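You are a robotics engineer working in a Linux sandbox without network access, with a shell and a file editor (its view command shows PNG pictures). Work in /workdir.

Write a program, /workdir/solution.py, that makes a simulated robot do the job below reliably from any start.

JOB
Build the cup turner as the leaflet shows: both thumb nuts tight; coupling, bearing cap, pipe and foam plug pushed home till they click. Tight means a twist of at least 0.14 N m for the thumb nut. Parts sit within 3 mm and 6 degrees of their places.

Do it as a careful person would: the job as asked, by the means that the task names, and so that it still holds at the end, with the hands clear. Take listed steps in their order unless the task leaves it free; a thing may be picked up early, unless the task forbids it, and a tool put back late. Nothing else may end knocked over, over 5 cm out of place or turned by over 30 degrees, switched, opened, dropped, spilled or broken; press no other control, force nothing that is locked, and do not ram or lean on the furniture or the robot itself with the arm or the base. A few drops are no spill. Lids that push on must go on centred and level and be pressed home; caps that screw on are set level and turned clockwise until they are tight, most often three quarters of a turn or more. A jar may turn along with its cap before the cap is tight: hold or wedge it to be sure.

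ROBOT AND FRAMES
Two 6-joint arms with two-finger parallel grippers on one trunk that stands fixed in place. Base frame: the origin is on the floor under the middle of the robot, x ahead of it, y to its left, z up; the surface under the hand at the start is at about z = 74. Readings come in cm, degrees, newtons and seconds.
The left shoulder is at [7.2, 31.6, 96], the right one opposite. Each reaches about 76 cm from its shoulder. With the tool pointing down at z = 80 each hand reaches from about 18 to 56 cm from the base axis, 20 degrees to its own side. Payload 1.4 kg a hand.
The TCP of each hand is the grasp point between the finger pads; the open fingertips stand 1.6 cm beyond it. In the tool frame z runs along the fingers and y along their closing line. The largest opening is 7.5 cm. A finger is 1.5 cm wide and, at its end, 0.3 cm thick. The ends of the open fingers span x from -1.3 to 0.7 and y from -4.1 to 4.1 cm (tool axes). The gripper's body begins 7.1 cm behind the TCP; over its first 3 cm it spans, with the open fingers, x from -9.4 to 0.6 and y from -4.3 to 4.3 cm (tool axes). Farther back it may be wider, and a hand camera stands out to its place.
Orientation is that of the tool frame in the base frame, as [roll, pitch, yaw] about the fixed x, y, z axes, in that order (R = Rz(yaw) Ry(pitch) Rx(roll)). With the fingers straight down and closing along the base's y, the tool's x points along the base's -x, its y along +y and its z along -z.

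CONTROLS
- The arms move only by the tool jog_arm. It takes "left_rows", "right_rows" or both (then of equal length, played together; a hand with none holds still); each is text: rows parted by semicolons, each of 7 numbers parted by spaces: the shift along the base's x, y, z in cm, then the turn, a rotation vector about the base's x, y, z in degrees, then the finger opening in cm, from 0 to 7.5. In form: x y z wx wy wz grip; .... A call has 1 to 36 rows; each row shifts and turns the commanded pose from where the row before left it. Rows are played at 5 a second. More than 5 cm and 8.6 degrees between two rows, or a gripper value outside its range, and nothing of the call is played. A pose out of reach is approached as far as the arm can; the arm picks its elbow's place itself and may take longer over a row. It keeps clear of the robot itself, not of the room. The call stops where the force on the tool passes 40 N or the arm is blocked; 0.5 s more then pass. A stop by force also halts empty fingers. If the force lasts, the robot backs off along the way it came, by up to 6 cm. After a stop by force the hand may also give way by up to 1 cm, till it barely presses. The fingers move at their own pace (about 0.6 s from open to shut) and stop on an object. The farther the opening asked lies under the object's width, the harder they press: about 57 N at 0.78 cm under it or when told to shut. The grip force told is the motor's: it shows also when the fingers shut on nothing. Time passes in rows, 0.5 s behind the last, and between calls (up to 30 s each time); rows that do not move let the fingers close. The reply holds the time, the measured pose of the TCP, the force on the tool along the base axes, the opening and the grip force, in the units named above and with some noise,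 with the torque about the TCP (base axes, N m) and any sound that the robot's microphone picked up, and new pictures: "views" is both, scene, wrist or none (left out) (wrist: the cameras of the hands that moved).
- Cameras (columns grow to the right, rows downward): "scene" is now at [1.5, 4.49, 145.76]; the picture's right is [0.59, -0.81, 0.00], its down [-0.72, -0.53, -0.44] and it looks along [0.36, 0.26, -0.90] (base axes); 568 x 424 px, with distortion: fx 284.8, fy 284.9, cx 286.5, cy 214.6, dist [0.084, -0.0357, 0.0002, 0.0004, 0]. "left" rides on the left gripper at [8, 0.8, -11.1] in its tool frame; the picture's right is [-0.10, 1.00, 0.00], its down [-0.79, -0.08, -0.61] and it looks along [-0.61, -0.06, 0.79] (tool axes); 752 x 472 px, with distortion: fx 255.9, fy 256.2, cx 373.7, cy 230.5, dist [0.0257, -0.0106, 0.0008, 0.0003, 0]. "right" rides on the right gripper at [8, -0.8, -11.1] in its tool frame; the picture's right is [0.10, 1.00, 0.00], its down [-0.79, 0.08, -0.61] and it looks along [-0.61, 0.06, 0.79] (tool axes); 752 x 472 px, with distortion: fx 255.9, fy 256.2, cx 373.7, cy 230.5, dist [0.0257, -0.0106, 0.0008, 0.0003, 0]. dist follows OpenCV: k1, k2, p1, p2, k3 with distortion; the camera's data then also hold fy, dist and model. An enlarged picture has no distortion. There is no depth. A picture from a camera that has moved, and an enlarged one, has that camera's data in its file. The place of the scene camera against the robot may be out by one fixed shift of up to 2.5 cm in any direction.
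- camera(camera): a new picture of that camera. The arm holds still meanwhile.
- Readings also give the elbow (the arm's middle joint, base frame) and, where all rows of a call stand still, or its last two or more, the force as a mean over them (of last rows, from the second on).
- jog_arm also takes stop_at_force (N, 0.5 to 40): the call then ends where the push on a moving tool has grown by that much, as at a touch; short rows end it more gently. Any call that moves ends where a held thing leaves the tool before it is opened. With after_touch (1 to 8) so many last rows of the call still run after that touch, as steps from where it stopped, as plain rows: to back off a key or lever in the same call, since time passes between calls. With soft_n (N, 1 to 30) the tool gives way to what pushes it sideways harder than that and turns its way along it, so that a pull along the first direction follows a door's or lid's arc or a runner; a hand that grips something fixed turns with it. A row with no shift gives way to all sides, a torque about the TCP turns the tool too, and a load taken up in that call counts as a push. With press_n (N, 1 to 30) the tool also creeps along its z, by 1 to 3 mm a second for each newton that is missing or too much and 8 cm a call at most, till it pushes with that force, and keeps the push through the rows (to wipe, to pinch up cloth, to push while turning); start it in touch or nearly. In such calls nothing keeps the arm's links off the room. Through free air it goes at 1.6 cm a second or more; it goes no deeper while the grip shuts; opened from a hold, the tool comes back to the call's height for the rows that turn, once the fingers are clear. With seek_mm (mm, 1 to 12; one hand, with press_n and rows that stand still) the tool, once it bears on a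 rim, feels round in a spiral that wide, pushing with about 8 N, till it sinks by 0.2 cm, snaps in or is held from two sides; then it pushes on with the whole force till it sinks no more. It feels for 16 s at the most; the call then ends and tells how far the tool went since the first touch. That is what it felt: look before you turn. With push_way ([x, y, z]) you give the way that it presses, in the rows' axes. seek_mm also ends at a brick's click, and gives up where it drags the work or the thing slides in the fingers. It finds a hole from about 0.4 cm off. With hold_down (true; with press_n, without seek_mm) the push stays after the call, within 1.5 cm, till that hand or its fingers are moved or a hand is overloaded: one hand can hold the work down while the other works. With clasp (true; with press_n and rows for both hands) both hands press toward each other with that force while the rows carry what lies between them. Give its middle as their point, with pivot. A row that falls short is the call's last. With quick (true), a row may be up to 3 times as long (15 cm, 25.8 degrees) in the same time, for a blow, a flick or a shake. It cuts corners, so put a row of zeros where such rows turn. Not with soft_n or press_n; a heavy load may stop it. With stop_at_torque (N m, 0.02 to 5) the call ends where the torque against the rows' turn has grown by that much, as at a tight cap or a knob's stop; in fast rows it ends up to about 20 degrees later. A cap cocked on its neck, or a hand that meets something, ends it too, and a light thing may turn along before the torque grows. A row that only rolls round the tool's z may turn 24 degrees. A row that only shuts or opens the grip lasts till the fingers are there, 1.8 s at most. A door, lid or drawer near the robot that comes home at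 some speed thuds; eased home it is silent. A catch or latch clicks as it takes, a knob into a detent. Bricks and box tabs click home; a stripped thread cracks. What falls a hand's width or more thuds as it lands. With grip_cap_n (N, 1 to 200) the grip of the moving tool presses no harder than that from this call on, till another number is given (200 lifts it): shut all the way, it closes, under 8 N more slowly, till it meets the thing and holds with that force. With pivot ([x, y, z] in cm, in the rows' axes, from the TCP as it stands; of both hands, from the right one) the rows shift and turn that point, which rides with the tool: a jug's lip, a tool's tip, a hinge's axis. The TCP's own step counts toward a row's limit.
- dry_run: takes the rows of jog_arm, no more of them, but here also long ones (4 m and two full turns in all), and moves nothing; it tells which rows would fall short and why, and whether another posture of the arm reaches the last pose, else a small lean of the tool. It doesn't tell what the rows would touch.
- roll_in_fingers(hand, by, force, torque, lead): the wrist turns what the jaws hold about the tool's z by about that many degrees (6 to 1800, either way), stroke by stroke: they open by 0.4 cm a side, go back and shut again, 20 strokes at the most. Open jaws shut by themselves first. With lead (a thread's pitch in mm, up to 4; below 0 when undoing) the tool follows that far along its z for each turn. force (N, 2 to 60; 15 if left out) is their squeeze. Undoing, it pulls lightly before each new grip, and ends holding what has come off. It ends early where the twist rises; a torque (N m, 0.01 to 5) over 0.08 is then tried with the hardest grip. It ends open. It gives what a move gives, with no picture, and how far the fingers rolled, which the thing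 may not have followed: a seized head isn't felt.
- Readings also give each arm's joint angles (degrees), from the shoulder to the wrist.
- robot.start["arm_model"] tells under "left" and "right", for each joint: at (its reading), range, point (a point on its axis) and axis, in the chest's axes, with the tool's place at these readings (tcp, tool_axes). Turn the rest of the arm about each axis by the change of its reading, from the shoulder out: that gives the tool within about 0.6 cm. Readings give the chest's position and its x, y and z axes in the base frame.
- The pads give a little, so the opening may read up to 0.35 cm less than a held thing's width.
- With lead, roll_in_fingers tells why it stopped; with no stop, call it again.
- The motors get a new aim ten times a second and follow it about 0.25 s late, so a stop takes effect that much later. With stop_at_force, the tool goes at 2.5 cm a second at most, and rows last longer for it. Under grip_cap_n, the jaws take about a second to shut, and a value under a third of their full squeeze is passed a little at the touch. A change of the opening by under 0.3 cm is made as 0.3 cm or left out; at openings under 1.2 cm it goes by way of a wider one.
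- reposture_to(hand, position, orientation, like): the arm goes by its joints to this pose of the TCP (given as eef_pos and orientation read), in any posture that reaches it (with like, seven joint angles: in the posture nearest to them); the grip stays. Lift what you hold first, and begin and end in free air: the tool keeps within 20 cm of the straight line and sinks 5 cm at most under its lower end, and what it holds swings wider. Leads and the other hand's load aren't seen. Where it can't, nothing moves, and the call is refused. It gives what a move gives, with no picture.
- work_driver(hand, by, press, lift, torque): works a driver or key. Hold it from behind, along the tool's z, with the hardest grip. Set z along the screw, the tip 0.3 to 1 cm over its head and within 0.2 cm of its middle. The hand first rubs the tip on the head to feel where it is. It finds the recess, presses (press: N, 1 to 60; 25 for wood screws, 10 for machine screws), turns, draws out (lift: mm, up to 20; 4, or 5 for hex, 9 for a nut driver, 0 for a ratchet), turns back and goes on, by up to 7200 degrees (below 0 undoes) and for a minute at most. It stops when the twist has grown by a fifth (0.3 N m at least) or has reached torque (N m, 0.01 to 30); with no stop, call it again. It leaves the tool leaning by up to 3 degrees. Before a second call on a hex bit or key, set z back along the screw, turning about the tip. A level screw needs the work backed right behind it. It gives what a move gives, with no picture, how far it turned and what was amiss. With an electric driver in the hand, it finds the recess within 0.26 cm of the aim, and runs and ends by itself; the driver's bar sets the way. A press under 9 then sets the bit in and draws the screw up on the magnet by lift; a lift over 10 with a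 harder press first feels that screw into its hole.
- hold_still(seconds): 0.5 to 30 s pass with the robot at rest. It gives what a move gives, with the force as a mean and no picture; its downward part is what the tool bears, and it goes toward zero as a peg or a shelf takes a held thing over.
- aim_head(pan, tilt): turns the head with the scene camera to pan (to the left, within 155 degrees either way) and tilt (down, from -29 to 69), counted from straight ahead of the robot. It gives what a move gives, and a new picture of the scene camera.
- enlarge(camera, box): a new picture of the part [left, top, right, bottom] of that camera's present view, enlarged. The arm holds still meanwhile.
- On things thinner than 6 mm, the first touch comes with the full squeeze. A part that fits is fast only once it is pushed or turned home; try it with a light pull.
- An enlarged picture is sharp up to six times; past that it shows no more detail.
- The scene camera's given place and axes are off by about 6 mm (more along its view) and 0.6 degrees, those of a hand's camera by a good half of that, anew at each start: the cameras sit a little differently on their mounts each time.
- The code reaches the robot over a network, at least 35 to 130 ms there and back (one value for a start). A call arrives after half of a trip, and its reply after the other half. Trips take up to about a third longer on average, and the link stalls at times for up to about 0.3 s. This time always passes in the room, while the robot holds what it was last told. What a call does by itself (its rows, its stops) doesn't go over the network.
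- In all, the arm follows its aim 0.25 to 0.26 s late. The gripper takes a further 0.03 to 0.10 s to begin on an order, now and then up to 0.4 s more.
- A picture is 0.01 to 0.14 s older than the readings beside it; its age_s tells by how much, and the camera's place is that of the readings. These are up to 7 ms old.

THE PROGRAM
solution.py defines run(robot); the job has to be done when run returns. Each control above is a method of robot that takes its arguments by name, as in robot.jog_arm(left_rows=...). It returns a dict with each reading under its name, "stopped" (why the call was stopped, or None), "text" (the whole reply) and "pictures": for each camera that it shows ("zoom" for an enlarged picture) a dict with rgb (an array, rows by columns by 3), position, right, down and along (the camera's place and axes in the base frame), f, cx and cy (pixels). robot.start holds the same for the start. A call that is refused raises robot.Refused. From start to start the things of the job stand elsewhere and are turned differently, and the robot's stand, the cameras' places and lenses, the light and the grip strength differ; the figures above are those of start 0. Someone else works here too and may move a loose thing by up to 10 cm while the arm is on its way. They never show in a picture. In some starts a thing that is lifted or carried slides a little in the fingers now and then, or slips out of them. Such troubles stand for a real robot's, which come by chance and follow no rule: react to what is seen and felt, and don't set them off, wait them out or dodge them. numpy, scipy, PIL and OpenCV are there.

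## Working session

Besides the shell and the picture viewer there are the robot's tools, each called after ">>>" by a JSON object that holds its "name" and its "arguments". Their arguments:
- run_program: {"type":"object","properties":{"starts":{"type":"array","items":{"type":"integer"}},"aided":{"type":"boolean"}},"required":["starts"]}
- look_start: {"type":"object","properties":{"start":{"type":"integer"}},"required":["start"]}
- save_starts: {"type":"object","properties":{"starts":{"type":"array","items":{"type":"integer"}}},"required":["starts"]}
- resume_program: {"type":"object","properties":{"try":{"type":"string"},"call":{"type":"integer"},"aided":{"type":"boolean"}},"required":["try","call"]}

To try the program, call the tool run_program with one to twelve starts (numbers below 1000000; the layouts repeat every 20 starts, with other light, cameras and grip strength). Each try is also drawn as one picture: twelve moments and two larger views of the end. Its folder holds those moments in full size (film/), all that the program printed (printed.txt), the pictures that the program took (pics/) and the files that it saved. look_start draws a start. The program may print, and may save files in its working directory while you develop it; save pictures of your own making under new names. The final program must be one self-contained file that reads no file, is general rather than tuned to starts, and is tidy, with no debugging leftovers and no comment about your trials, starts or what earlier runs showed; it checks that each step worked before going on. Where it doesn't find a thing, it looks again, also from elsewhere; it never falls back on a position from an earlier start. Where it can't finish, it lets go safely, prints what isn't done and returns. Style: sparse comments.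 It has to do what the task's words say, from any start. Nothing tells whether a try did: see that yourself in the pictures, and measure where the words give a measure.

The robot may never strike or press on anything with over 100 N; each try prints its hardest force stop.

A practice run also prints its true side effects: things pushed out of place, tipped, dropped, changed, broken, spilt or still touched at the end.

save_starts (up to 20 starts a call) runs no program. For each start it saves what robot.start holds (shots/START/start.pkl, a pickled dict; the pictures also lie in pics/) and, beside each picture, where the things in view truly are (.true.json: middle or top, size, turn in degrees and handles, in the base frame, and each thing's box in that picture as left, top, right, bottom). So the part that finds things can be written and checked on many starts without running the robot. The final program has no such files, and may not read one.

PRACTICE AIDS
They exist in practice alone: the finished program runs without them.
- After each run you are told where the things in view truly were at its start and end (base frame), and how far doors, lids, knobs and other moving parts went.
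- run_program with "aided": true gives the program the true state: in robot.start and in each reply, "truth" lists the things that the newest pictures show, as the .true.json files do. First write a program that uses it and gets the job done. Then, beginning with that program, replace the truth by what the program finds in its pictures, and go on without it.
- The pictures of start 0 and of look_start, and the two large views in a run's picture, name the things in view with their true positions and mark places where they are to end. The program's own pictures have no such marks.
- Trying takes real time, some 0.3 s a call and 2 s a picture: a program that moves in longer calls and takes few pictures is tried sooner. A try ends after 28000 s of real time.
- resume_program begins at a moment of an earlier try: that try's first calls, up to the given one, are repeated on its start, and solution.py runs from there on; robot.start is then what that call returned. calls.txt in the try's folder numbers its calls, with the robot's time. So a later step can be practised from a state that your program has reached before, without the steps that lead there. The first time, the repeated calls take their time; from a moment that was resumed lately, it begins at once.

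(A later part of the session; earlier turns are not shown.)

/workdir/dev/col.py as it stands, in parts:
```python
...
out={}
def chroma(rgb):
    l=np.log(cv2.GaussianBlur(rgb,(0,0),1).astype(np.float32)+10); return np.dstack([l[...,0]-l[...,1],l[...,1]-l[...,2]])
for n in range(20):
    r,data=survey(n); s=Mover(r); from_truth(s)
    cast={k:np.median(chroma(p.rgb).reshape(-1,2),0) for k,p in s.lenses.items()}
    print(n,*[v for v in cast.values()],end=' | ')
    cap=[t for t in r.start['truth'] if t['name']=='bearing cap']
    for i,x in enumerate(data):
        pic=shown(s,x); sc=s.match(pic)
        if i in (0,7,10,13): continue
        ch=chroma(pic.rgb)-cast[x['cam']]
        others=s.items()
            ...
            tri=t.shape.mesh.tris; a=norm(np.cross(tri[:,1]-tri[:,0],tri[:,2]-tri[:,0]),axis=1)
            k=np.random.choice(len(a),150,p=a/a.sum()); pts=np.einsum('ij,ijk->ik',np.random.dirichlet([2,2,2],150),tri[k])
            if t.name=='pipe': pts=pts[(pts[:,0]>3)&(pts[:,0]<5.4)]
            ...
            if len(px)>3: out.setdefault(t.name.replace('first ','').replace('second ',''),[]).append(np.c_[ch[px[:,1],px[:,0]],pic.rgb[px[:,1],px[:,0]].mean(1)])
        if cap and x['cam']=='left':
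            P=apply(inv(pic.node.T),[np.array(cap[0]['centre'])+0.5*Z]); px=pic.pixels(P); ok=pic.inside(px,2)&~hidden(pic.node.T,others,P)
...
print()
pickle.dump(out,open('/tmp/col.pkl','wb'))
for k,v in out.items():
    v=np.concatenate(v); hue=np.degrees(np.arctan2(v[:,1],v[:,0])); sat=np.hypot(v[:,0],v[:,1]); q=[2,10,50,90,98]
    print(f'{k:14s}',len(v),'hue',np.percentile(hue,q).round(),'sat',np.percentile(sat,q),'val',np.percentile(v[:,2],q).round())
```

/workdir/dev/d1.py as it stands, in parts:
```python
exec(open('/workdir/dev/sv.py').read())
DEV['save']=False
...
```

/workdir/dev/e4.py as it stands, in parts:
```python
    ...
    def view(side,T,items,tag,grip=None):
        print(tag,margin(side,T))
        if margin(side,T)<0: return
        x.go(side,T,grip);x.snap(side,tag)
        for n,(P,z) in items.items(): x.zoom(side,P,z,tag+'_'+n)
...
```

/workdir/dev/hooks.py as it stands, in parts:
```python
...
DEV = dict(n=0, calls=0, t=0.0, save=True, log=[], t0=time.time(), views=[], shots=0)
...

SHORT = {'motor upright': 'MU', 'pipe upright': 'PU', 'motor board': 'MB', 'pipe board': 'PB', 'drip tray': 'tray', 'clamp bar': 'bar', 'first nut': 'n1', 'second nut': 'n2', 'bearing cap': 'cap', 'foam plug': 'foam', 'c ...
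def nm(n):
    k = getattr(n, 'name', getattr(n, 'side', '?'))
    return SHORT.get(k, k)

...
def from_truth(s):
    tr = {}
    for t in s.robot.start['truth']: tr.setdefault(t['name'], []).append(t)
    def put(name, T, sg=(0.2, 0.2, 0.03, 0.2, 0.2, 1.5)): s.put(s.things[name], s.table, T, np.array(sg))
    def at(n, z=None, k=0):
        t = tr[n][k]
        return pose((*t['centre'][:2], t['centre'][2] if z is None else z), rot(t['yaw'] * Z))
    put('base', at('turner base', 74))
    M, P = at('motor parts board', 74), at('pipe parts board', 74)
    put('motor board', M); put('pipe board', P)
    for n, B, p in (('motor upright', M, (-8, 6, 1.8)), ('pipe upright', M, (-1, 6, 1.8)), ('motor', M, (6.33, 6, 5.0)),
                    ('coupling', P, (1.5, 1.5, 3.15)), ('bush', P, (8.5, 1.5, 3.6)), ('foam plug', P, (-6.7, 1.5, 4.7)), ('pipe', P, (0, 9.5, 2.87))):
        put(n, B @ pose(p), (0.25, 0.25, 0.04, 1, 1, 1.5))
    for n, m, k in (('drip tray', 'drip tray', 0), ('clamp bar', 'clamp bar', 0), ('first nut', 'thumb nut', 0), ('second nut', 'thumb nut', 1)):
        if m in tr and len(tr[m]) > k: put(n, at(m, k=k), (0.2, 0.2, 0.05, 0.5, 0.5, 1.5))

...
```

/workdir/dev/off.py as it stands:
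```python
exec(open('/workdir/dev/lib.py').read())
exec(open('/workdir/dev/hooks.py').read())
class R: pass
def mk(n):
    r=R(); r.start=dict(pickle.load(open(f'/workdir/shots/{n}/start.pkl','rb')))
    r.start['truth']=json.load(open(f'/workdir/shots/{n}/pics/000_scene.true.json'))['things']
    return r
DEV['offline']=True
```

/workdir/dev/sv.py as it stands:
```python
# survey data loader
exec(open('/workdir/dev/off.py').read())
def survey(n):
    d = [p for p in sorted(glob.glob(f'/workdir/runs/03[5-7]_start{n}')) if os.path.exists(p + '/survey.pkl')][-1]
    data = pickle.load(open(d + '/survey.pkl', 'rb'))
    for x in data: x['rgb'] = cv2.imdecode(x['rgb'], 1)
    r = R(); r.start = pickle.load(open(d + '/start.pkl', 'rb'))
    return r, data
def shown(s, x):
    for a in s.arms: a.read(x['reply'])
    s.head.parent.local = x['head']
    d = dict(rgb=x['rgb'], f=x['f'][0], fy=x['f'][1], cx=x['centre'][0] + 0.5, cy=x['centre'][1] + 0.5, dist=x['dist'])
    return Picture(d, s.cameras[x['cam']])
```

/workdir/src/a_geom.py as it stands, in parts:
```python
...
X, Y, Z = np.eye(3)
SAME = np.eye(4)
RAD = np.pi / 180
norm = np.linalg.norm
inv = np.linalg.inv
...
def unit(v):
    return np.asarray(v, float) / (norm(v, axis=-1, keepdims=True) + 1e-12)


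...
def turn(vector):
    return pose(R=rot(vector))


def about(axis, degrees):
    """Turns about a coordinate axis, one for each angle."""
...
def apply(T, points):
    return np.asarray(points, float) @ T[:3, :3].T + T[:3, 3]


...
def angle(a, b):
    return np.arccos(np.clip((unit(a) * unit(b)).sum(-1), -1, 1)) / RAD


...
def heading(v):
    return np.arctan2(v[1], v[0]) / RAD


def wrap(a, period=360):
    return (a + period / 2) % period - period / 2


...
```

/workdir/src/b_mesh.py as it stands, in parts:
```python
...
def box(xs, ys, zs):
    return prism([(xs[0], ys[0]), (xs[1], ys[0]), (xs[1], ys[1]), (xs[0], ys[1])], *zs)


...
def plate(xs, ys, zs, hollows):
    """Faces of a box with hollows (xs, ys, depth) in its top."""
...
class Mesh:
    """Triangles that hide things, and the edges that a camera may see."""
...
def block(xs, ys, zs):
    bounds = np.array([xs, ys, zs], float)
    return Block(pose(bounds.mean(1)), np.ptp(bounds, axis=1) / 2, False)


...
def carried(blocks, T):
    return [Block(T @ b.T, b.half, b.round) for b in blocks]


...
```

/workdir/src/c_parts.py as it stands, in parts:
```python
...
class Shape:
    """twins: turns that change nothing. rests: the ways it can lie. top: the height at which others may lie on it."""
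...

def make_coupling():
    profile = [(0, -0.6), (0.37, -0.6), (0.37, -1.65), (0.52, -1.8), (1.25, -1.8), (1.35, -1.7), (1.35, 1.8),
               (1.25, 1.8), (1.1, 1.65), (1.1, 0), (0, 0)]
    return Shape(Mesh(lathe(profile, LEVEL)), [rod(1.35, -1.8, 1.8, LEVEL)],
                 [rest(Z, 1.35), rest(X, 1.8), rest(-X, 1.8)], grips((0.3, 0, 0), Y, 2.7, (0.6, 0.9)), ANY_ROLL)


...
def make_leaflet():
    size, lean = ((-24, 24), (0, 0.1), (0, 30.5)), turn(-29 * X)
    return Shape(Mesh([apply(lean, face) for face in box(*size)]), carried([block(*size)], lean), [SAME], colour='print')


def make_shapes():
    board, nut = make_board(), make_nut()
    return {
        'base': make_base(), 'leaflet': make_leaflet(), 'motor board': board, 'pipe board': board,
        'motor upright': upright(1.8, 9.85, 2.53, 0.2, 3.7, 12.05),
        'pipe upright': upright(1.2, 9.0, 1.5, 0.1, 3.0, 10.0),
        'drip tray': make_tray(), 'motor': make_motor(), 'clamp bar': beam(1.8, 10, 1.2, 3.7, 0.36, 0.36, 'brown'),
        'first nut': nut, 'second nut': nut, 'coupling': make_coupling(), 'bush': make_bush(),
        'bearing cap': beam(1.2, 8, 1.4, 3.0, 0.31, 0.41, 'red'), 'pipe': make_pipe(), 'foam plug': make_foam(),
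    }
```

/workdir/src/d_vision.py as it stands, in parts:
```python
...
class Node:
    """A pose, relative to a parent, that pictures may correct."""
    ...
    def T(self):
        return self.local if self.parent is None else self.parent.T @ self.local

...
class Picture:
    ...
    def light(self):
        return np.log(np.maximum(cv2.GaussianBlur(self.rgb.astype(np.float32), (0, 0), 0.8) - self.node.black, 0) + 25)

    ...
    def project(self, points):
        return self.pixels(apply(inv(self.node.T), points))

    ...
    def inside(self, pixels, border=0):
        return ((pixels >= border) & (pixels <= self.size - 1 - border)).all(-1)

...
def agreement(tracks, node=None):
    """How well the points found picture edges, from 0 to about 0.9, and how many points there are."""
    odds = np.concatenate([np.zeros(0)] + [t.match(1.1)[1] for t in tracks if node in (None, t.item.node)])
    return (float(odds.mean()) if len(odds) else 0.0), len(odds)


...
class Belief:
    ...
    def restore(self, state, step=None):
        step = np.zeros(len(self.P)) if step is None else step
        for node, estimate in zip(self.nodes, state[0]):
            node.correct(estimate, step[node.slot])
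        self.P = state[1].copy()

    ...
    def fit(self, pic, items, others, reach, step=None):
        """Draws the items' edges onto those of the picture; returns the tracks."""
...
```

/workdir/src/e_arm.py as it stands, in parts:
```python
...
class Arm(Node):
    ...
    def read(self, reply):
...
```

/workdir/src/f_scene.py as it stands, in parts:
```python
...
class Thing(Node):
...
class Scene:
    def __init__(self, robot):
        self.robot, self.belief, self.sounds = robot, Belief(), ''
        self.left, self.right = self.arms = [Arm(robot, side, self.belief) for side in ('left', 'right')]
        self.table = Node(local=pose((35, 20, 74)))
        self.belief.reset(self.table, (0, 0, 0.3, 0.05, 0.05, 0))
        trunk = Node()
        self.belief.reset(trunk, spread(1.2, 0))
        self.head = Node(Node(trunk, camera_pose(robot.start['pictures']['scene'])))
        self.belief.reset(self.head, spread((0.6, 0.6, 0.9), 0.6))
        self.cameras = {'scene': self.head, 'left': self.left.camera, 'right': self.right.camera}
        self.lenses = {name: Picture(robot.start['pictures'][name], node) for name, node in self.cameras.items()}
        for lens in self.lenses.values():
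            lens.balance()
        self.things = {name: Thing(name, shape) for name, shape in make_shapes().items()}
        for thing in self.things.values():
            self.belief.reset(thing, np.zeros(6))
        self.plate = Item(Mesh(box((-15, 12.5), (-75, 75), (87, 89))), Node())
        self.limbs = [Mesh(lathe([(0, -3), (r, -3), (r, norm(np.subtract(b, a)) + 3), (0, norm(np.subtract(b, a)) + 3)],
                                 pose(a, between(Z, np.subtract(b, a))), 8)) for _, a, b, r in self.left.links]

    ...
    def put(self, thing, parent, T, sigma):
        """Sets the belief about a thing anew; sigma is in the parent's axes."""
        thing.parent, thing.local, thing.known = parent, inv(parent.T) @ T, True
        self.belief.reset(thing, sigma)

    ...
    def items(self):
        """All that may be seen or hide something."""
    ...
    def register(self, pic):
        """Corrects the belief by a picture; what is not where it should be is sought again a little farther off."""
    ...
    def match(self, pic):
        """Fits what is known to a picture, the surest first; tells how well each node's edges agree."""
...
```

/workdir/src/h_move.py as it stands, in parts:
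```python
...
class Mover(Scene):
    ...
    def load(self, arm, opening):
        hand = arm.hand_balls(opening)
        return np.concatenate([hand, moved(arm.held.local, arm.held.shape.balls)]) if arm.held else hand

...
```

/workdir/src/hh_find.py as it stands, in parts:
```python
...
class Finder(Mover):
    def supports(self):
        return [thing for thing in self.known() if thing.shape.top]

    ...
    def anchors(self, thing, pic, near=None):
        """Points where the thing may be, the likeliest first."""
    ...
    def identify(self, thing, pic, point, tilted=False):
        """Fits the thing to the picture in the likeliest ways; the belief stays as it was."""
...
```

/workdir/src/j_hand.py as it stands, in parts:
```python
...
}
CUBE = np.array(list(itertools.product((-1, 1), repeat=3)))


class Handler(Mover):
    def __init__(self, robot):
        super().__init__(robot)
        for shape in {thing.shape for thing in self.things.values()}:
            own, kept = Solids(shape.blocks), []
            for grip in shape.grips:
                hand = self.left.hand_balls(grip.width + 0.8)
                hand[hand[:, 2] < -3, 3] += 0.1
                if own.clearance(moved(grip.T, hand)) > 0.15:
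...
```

View /tmp/a.jpg

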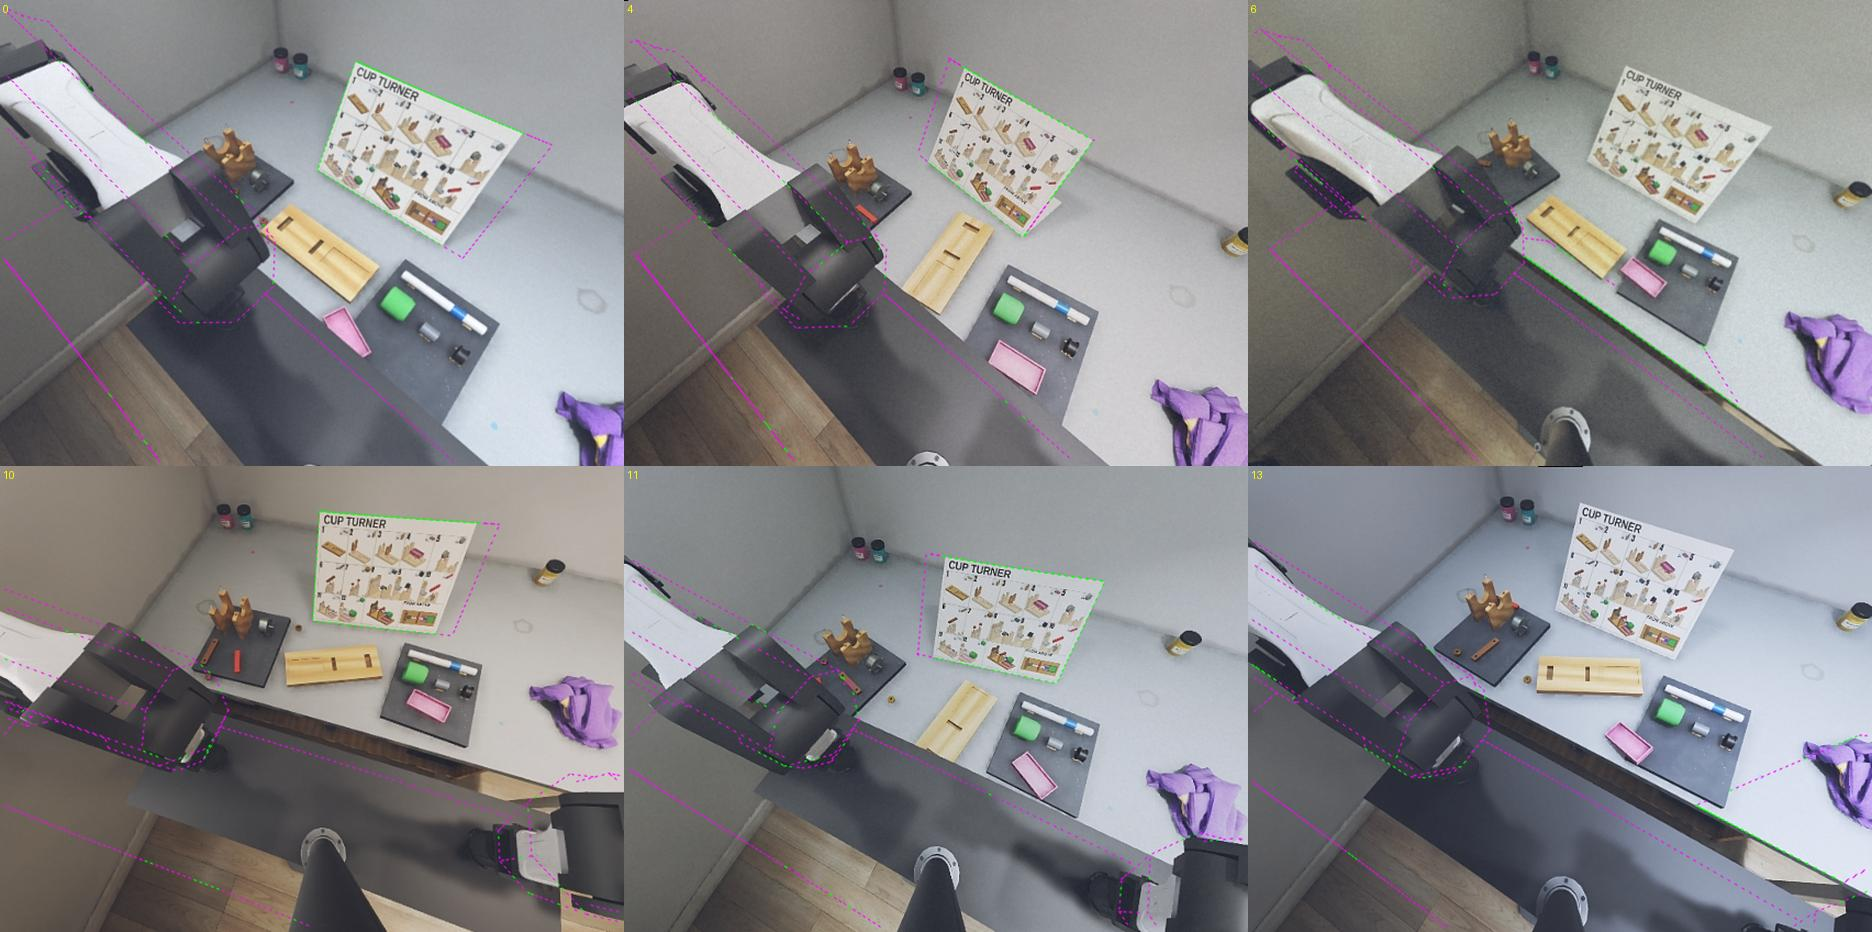

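```bash
cd /workdir; python - <<'EOF'
p='/workdir/src/c_parts.py'; s=open(p).read()
s=s.replace("((-24, 24), (0, 0.1), (0, 30.5)), turn(-29 * X)","((-21, 21), (0, 0.05), (0, 29.7)), turn(-29 * X)")
open(p,'w').write(s)
p='/workdir/src/f_scene.py'; s=open(p).read()
s=s.replace("box((-15, 12.5), (-75, 75), (87, 89))","box((-10, 16), (-43, 43), (84, 86))")
open(p,'w').write(s)
EOF
cat > dev/d0.py <<'EOF'
exec(open('/workdir/dev/sv.py').read())
DEV['save']=False
say=lambda *a:None
for n in map(int,sys.argv[1:]):
    r,data=survey(n); s=Finder(r); from_truth(s)
    pic=shown(s,data[0]); s.match(pic); s.match(pic)
    for x in data[1:7]: s.match(shown(s,x))
    th=s.things['leaflet']; th.shape.lies=[T for T in th.shape.lies if T[1,0]<-0.6]
    fs=[f for p,v in s.anchors(th,pic)[:3] for f in s.identify(th,pic,p)[:1]]
    print(n,' | '.join(f"{f.T[:2,3].round(1)} {heading(f.T[:3,0]):.0f} a{f.agreement:.2f} c{f.contrast:.2f} m{f.merit:.0f}" for f in fs))
    f=max(fs,key=lambda f:f.merit)
    s.put(th,s.table,f.T,(1,1,0.5,5,0.2,3)); a=agreement(s.belief.fit(pic,[th.item],s.items(),8))
    print('    free', a, th.T[:3,3], Rotation.from_matrix(th.T[:3,:3]).as_euler('xyz',degrees=True))
    pl=Thing('plate',Shape(s.plate.mesh,[],[SAME])); s.put(pl,Node(),SAME,(1.5,1.5,0.01,0.01,0.01,0.01)); pl.parent=None
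    a=agreement(s.belief.fit(pic,[pl.item],[i for i in s.items() if i is not s.plate],12)); print('    plate',a,pl.T[:3,3])
EOF
python dev/d0.py 0 4 6 10 11 13
```

```text
0 [55.3 27.2] -86 a0.66 c0.26 m41 | [ 31.8 -31.3] -63 a0.38 c0.04 m8
    free (0.8411341191610991, 137) [54.15 27.33 75.19] [ -0.7   -0.57 -90.01]
    plate (0.5633545502434766, 91) [ 0.34  0.41 -0.  ]
4 [56.8 34.2] -96 a0.63 c0.21 m37 | [ 21.1 -40. ] -148 a0.46 c0.04 m4 | [19.7 14. ] -122 a0.27 c0.03 m-3
    free (0.7097931004760367, 114) [55.89 34.2  75.03] [ -1.15  -0.35 -98.23]
    plate (0.4682377112440394, 88) [ 0.4  0.4 -0. ]
6 [63.5 17.5] -91 a0.61 c0.20 m31 | [ 31.9 -48. ] -138 a0.32 c0.06 m1 | [17.4 -0.7] -57 a0.26 c0.18 m-5
    free (0.7258343125455657, 102) [62.55 17.88 74.99] [  0.01  -0.14 -93.78]
    plate (0.754682205663786, 98) [ 2.03  0.23 -0.  ]
10 [65.2  1.9] -82 a0.74 c0.17 m44 | [ 25.4 -50.1] -93 a0.34 c0.08 m3 | [ 26.4 -27.1] -90 a0.45 c0.12 m22
    free (0.754407426321981, 101) [64.62  2.03 74.68] [  0.51  -0.85 -82.31]
    plate (0.49282890757175213, 109) [ 0.19 -0.05  0.  ]
11 [65.2 10.6] -80 a0.27 c0.14 m-3 | [54.2  6. ] -79 a0.66 c0.20 m35 | [ 20.7 -54.2] -150 a0.44 c0.09 m4
    free (0.7298818436759835, 100) [53.57  6.11 74.65] [  0.09  -1.72 -80.81]
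    plate (0.5493243540362086, 97) [ 0.29  0.4  -0.  ]
13 [65.3 20. ] -89 a0.70 c0.21 m42 | [ 45.9 -38.8] -44 a0.39 c-0.10 m8
    free (0.8455374210903422, 104) [64.4  20.23 74.96] [ -0.29  -0.35 -91.81]
    plate (0.6029667224421328, 101) [0.27 0.03 0.  ]
```

```bash
cd /workdir; python - <<'EOF'
p='/workdir/src/c_parts.py'; s=open(p).read()
s=s.replace("""    size, lean = ((-21, 21), (0, 0.05), (0, 29.7)), turn(-29 * X)
    return Shape(Mesh([apply(lean, face) for face in box(*size)]), carried([block(*size)], lean), [SAME], colour='print')
""","""    lean = turn(-29 * X)
    sheet = Mesh([apply(lean, face) for face in box((-21, 21), (0, 0.05), (1.1, 30.8))])
    shape = Shape(sheet, carried([block((-22, 22), (-0.5, 12), (0, 31.5))], lean), [SAME], colour='print')
    shape.lies = list(about(2, np.arange(-130, -49, 5)))
    return shape
""")
s=s.replace("'motor board': board, 'pipe board': board","'first board': board, 'second board': board")
open(p,'w').write(s)
p='/workdir/src/f_scene.py'; s=open(p).read()
s=s.replace("box((-10, 16), (-43, 43), (84, 86))","box((-10, 16.5), (-43, 43.3), (84, 86))")
open(p,'w').write(s)
p='/workdir/dev/hooks.py'; s=open(p).read()
s=s.replace("put('motor board', M); put('pipe board', P)","put('first board', M); put('second board', P)").replace("'motor board': 'MB', 'pipe board': 'PB'","'first board': 'B1', 'second board': 'B2'")
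open(p,'w').write(s)
p='/workdir/src/hh_find.py'; s=open(p).read()
s+='''
    def recognise(self, thing, pic, point):
        """Takes the thing to be where the picture shows it near the point, if it does."""
        least = 0.15 if thing.shape.colour == 'print' else 0.3
        finds = [f for f in self.identify(thing, pic, point) if f.contrast > least]
        if finds and thing.shape.grips and finds[0].agreement < 0.62:
            aslant = [f for f in self.identify(thing, pic, point, True) if f.contrast > least]
            if aslant and aslant[0].agreement > max(finds[0].agreement + 0.1, 0.58):
                finds = aslant
        say('   ', thing.name, point[:2], [(f.merit, f.agreement, f.contrast) for f in finds[:3]])
        if not finds or finds[0].agreement < 0.48:
            return False
        thing.parent, thing.known = finds[0].support, True
        self.belief.restore(finds[0].state)
        return True

    def scan(self, camera, things, near=None):
        """Seeks the things in the camera's present view."""
        wide = self.picture(camera)
        self.register(wide)
        for thing in things:
            if thing.shape.grips and len(self.supports()) < 2:
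                continue
            anchors = self.anchors(thing, wide, near)
            for point, strength in anchors[:4]:
                if strength > 0.3 * anchors[0][1]:
                    pic = self.picture(camera, point + (1.1 * thing.shape.mesh.radius + 1) * CUBE * (1, 1, 0.3))
                    if self.recognise(thing, pic, point):
                        break
'''
open(p,'w').write(s)
p='/workdir/src/j_hand.py'; s=open(p).read()
s=s.replace("CUBE = np.array(list(itertools.product((-1, 1), repeat=3)))\n","").replace("class Handler(Mover)","class Handler(Finder)")
open(p,'w').write(s)
p='/workdir/src/a_geom.py'; s=open(p).read()
s=s.replace("SAME = np.eye(4)\n","SAME = np.eye(4)\nCUBE = np.array(list(itertools.product((-1, 1), repeat=3)))\n")
open(p,'w').write(s)
EOF
cat > dev/d2.py <<'EOF'
exec(open('/workdir/dev/sv.py').read())
DEV['save']=False
LOG=[]
say=lambda *a:LOG.append(' '.join(map(fmt,a)))
TN={'base':'turner base','motor':'geared motor','first nut':'thumb nut','second nut':'thumb nut','coupling':'shaft coupling','bush':'bearing bush','pipe':'banded pipe','foam plug':'green foam plug','first board':'board','second board':'board'}
def report(s,r,th):
    if not th.known: return f'{nm(th)}:MISSING'
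    if th.name=='leaflet': return f'leaf{th.T[:2,3].round()}'
    c=apply(th.T,th.shape.mesh.middle); ts=[t for t in r.start['truth'] if t['name'].endswith(TN.get(th.name,th.name))]
    t=min(ts,key=lambda t:norm(c[:2]-t['centre'][:2])); ref=s.things['base']; tb=[x for x in r.start['truth'] if x['name']=='turner base'][0]
    d=norm(c[:2]-t['centre'][:2]-(ref.T[:2,3]-tb['centre'][:2])*(th is not ref)); dz=c[2]-t['centre'][2]
    bad=d>1.2 or abs(dz)>0.8; ex=''
    if th.name in('base','drip tray','clamp bar','first board','second board'): bad|=abs(wrap(heading(th.T[:3,0])-t['yaw'],360 if th is ref else 180))>5
    if th.name in('motor','coupling','foam plug','pipe'): bad|=abs(wrap(heading(th.T[:3,0])+90))>30
    if 'nut' in th.name or th.name in('bearing cap','drip tray','clamp bar'): bad|=abs(angle(th.T[:3,2],Z)-t['tilt'])>10; ex=f"t{angle(th.T[:3,2],Z):.0f}/{t['tilt']}"
    if 'upright' in th.name: bad|=angle(th.T[:3,2],Z)>5
    return f'{nm(th)}:BAD d{d:.1f} z{dz:.1f} y{heading(th.T[:3,0]):.0f} {ex}' if bad else ''
VERB='-v' in sys.argv
for n in map(int,[a for a in sys.argv[1:] if a!='-v']):
    t0=time.time(); r,data=survey(n); s=Finder(r); LOG.clear(); count=[0]
    def picture(camera,points=None,margin=1):
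        if points is None: return shown(s,group[0])
        count[0]+=1
        best=None
        for x in group:
            p=shown(s,x); k=p.inside(p.project(np.mean(points,0)+(points-np.mean(points,0))*0.6)).all()*p.f[0]+(x is group[0])
            if best is None or k>best[0]: best=(k,p)
        return best[1]
    s.picture=picture; where={}
    for gi,group in enumerate((data[:7],data[7:10],data[13:16],data[10:13])):
        todo=[t for t in s.things.values() if not t.known]
        if not todo: break
        say('view',gi); s.scan(group[0]['cam'],todo)
        for t in todo:
            if t.known: where[nm(t)]=gi
    print(n,f'{time.time()-t0:.0f}s',count[0],'zooms',{k:v for k,v in where.items() if v},*[x for x in (report(s,r,t) for t in s.things.values()) if x],flush=True)
    if VERB: print('\n'.join(l for l in LOG if 'pic' not in l))
EOF
python dev/d2.py -v 0
```

```text
Traceback (most recent call last):
  File "/workdir/dev/d2.py", line 33, in <module>
    say('view',gi); s.scan(group[0]['cam'],todo)
                    ~~~~~~^^^^^^^^^^^^^^^^^^^^^^
  File "/workdir/src/hh_find.py", line 178, in scan
    if self.recognise(thing, pic, point):
       ~~~~~~~~~~~~~~^^^^^^^^^^^^^^^^^^^
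  File "/workdir/src/hh_find.py", line 155, in recognise
    finds = [f for f in self.identify(thing, pic, point) if f.contrast > least]
                        ~~~~~~~~~~~~~^^^^^^^^^^^^^^^^^^^
  File "/workdir/src/hh_find.py", line 133, in identify
    for score, support, T in self.guesses(thing, pic, point, shape.leans if tilted else shape.lies, colour, free):
                             ~~~~~~~~~~~~^^^^^^^^^^^^^^^^^^^^^^^^^^^^^^^^^^^^^^^^^^^^^^^^^^^^^^^^^^^^^^^^^^^^^^^^
  File "/workdir/src/hh_find.py", line 111, in guesses
    for support in self.under(thing, pic.on_level(pixel, self.table.T[2, 3] + 2.5), 2.5):
                   ~~~~~~~~~~^^^^^^^^^^^^^^^^^^^^^^^^^^^^^^^^^^^^^^^^^^^^^^^^^^^^^^^^^^^
  File "/workdir/src/hh_find.py", line 68, in under
    return found + [self.table] * (max(depths.values(), default=0) < margin)
                   ~~~~~~~~~~~~~^~~~~~~~~~~~~~~~~~~~~~~~~~~~~~~~~~~~~~~~~~~~
TypeError: can't multiply sequence by non-int of type 'numpy.bool'
```

```bash
cd /workdir; sed -i 's/return found + \[self.table\] \* (max(depths.values(), default=0) < margin)/return found + ([self.table] if max(depths.values(), default=0) < margin else [])/' src/hh_find.py; export OMP_NUM_THREADS=1 OPENBLAS_NUM_THREADS=1; python dev/d2.py -v 0
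```

```text
0 138s 61 zooms {'bar': 1, 'n2': 1, 'motor': 2} leaf[54. 28.] MU:MISSING motor:BAD d103.9 z-2.6 y52  bar:BAD d27.5 z3.0 y-164 t85/0 n2:BAD d16.2 z0.0 y-0 t0/0 coup:BAD d48.8 z-1.8 y158  bush:MISSING cap:MISSING
view 0
    base [40. 72.] ((2.63 0.33 0.33) (1.55 0.33 0.44) (1.05 0.32 0.49))
    base [31. 38.] ((43.15 0.67 0.95) (26.62 0.54 0.95))
    leaflet [56. 22.] ((75.12 0.85 0.29))
    first board [32. 64.] ((13.61 0.67 0.82) (12.13 0.61 0.90) (0.79 0.32 0.58))
    second board [30.5  1. ] ((28.95 0.85 0.66) (21.30 0.53 0.60) (-2.73 0.26 0.52))
    motor upright [37. 63.] ((5.84 0.33 0.57) (-7.99 0.25 0.46) (-9.53 0.23 0.56))
    pipe upright [37.5 64. ] ((59.92 0.70 0.62) (1.52 0.31 0.57) (0.42 0.30 0.61))
    drip tray [20.   13.25] ((45.75 0.72 0.94) (33.94 0.66 0.90) (19.45 0.71 0.93))
    motor [40.5  -8.75] ((4.41 0.34 0.36) (2.60 0.33 0.34) (0.81 0.31 0.45))
    motor [42.25 50.  ] ((-8.12 0.21 0.35) (-9.48 0.21 0.43) (-10.11 0.21 0.41))
    motor [40.5   9.25] ((8.49 0.43 0.32) (6.97 0.42 0.39) (6.01 0.40 0.32))
    motor [19.5  32.25] ((-1.97 0.25 0.31) (-4.39 0.20 0.31) (-5.75 0.18 0.30))
    clamp bar [46.75 79.75] ((3.32 0.37 0.46) (2.65 0.35 0.46) (0.72 0.31 0.49))
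    clamp bar [38.   78.75] ()
    clamp bar [43.25 72.75] ((-1.62 0.26 0.48) (-2.20 0.25 0.52) (-2.99 0.23 0.46))
    clamp bar [32.5  60.75] ()
    first nut [30.   46.75] ((9.35 0.57 0.84) (6.68 0.49 0.53) (6.67 0.49 0.64))
    second nut [42.25 71.25] ()
    second nut [ 35.25 -33.5 ] ((2.53 0.45 0.37) (2.14 0.40 0.38) (1.79 0.39 0.31))
    second nut [38.5  79.75] ((3.55 0.38 0.41) (2.33 0.35 0.44) (1.66 0.35 0.39))
    second nut [46.75 80.  ] ((4.27 0.44 0.35) (3.12 0.37 0.38) (2.55 0.38 0.42))
    coupling [27.5 47.5] ((8.87 0.50 0.35) (6.68 0.49 0.35) (3.79 0.38 0.36))
    bush [ 34.   -30.25] ((3.04 0.39 0.33) (1.80 0.35 0.48) (1.65 0.34 0.50))
    bush [44.   50.25] ((-1.70 0.28 0.48) (-6.62 0.21 0.44) (-8.60 0.19 0.45))
    bush [ 42.5 -10. ] ((-3.39 0.25 0.45) (-3.70 0.24 0.31) (-7.00 0.15 0.37))
    bush [42.75 10.75] ((3.44 0.35 0.35) (0.12 0.30 0.50) (-7.22 0.19 0.32))
    pipe [40.5 -4. ] ((46.29 0.73 0.85) (18.06 0.45 0.83) (16.91 0.44 0.82))
    foam plug [32.75  7.25] ((26.90 0.74 0.94) (18.32 0.65 0.87) (16.60 0.62 0.86))
view 1
    motor upright [ 73.  -12.5] ((-1.87 0.26 0.36) (-3.88 0.23 0.36))
    motor upright [29.5 47. ] ((6.62 0.38 0.44) (2.97 0.33 0.47) (1.25 0.31 0.36))
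    motor upright [28.5 33.5] ((0.53 0.30 0.56) (-2.47 0.28 0.45) (-8.14 0.22 0.49))
    motor upright [38. 68.] ()
    motor [55.75 70.25] ((-1.25 0.24 0.58) (-1.83 0.22 0.65) (-1.85 0.18 0.50))
    motor [39.5  16.25] ((5.14 0.43 0.54) (4.62 0.42 0.52) (4.56 0.39 0.56))
    motor [ 83.75 -18.25] ((2.42 0.39 0.36) (0.46 0.32 0.33))
    motor [45.5 48.5] ((3.56 0.43 0.35) (1.46 0.35 0.35) (0.88 0.34 0.42))
    clamp bar [46.   70.75] ()
    clamp bar [19.5 67.5] ((46.25 0.65 0.52) (46.11 0.65 0.52) (38.62 0.61 0.52))
    second nut [46.25 69.  ] ((4.53 0.58 0.39) (3.17 0.50 0.35) (2.36 0.44 0.33))
    bush [37.75 -7.  ] ((3.01 0.41 0.60) (0.84 0.34 0.62) (0.68 0.34 0.55))
    bush [43.5  53.25] ((0.97 0.33 0.55) (0.30 0.31 0.50) (-0.95 0.28 0.47))
    bush [36.75 56.5 ] ((-2.36 0.27 0.38) (-6.24 0.21 0.39) (-10.64 0.18 0.57))
    bush [21.5 20. ] ((-3.71 0.25 0.47) (-4.58 0.20 0.46) (-4.90 0.21 0.36))
view 2
    motor upright [29. 28.] ((-3.63 0.27 0.54) (-4.49 0.27 0.47) (-11.38 0.20 0.54))
    motor upright [29. 17.] ((0.36 0.30 0.49) (-2.19 0.28 0.49) (-9.44 0.23 0.41))
    motor upright [ 41.5 -45. ] ()
    motor [ 63.5 -11.5] ()
    motor [47.5 12. ] ((1.96 0.39 0.37) (1.39 0.36 0.37) (0.90 0.35 0.33))
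    motor [40.25 17.5 ] ((1.24 0.37 0.39) (1.23 0.37 0.38) (-0.28 0.29 0.35))
    motor [ 71.25 -40.  ] ((5.84 0.67 0.43) (4.39 0.43 0.37) (4.14 0.42 0.34))
    bush [26.25 47.  ] ((0.37 0.32 0.36) (-1.83 0.21 0.36) (-1.95 0.17 0.44))
    bush [ 33.5 -30. ] ((-10.16 0.15 0.43) (-16.08 0.16 0.48) (-18.07 0.15 0.49))
    bush [31.5  -7.25] ((2.69 0.33 0.41) (-15.14 0.15 0.39) (-15.59 0.13 0.49))
    bush [43.   47.75] ((1.13 0.33 0.52) (0.93 0.33 0.43) (-1.17 0.27 0.47))
view 3
    motor upright [ 73.  -13.5] ((-1.02 0.28 0.39) (-3.09 0.24 0.37))
    motor upright [29.5 47. ] ((5.84 0.37 0.48) (4.40 0.35 0.44) (1.35 0.32 0.46))
    motor upright [28.5 33.5] ((-2.05 0.28 0.55) (-4.91 0.25 0.46) (-6.86 0.23 0.43))
    bush [43.5 53. ] ((-19.44 0.15 0.60) (-23.97 0.13 0.48) (-25.91 0.11 0.47))
    bush [36.75 56.25] ((-7.83 0.21 0.40) (-11.98 0.20 0.39) (-17.45 0.17 0.58))
    bush [21.25 20.25] ((-2.72 0.26 0.46) (-4.88 0.19 0.52) (-5.79 0.16 0.49))
    bush [36.  -7.5] ((0.12 0.30 0.65) (-0.32 0.29 0.73) (-0.33 0.29 0.68))
```

```bash
cd /workdir; export OMP_NUM_THREADS=1 OPENBLAS_NUM_THREADS=1; python - <<'EOF'
s=open('/workdir/dev/col.py').read()
s=s.replace("for n in range(20):","for n in range(int(sys.argv[1]),20,2):").replace("ch=chroma(pic.rgb)-cast[x['cam']]","l=pic.light()-pic.node.cast; ch=np.dstack([l[...,0]-l[...,1],l[...,1]-l[...,2]])")
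s=s.replace("    print(n,*[v for v in cast.values()],end=' | ')\n","").replace("        pic=shown(s,x); sc=s.match(pic)\n","        if i in (2,3,5,10,11,12,14): continue\n        pic=shown(s,x); sc=s.match(pic)\n").replace("if cap and x['cam']=='left':","if cap:")
s=s.replace("np.random.dirichlet([2,2,2],150),tri[k])","np.random.dirichlet([2,2,2],150),tri[k]); nn=unit(np.cross(tri[k,1]-tri[k,0],tri[k,2]-tri[k,0])); pts=pts[(nn*unit(apply(inv(t.T),pic.node.T[:3,3])-pts)).sum(1)>0.45]")
s=s.replace("q=[2,10,50,90,98]","q=[3,15,50,85,97]").replace(",'val',np.percentile(v[:,2],q).round()","").replace("/tmp/col.pkl'","/tmp/col'+sys.argv[1]+'.pkl'").replace("for k,v in out.items():","for k,v in []:")
open('/workdir/dev/col.py','w').write(s)
EOF
python dev/col.py 0 & python dev/col.py 1; wait; python - <<'EOF'
import pickle,numpy as np
np.set_printoptions(precision=2,suppress=True)
a,b=[pickle.load(open(f'/tmp/col{k}.pkl','rb')) for k in (0,1)]
for k in a:
    v=np.concatenate(a[k]+b[k]); hue=np.degrees(np.arctan2(v[:,1],v[:,0])); sat=np.hypot(v[:,0],v[:,1]); q=[3,15,50,85,97]
    print(f'{k:14s}',len(v),'hue',np.percentile(hue,q).round(),'sat',np.percentile(sat,q))
EOF
```

```text
base           1684 hue [49. 66. 71. 74. 77.] sat [0.14 0.24 0.37 0.52 0.61]
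board          4235 hue [-154. -133. -114.  -76.   45.] sat [0.02 0.03 0.06 0.1  0.27]
motor upright  1503 hue [25. 40. 49. 63. 72.] sat [0.1  0.4  0.53 0.62 0.68]
pipe upright   2023 hue [37. 47. 55. 65. 72.] sat [0.31 0.46 0.56 0.63 0.69]
motor          1834 hue [-166.   62.  119.  149.  171.] sat [0.01 0.03 0.06 0.09 0.12]
clamp bar      1848 hue [-28.  21.  40.  51.  57.] sat [0.16 0.33 0.51 0.61 0.64]
nut            3348 hue [40. 57. 68. 79. 84.] sat [0.22 0.5  0.81 1.05 1.15]
drip tray      1449 hue [-40. -35. -30. -25. -21.] sat [0.14 0.19 0.31 0.49 0.86]
coupling       957 hue [-166. -146. -131. -115.  -27.] sat [0.02 0.03 0.05 0.07 0.1 ]
bush           418 hue [-123. -111.  -95.  -45.   33.] sat [0.01 0.03 0.07 0.13 0.17]
pipe           234 hue [-162. -159. -153. -142. -133.] sat [0.19 0.44 0.87 1.09 1.15]
foam plug      976 hue [134. 135. 137. 140. 142.] sat [0.51 0.61 0.88 1.07 1.16]
cap            49 hue [ 0.  6. 15. 23. 27.] sat [0.42 0.59 0.96 1.2  1.27]
```

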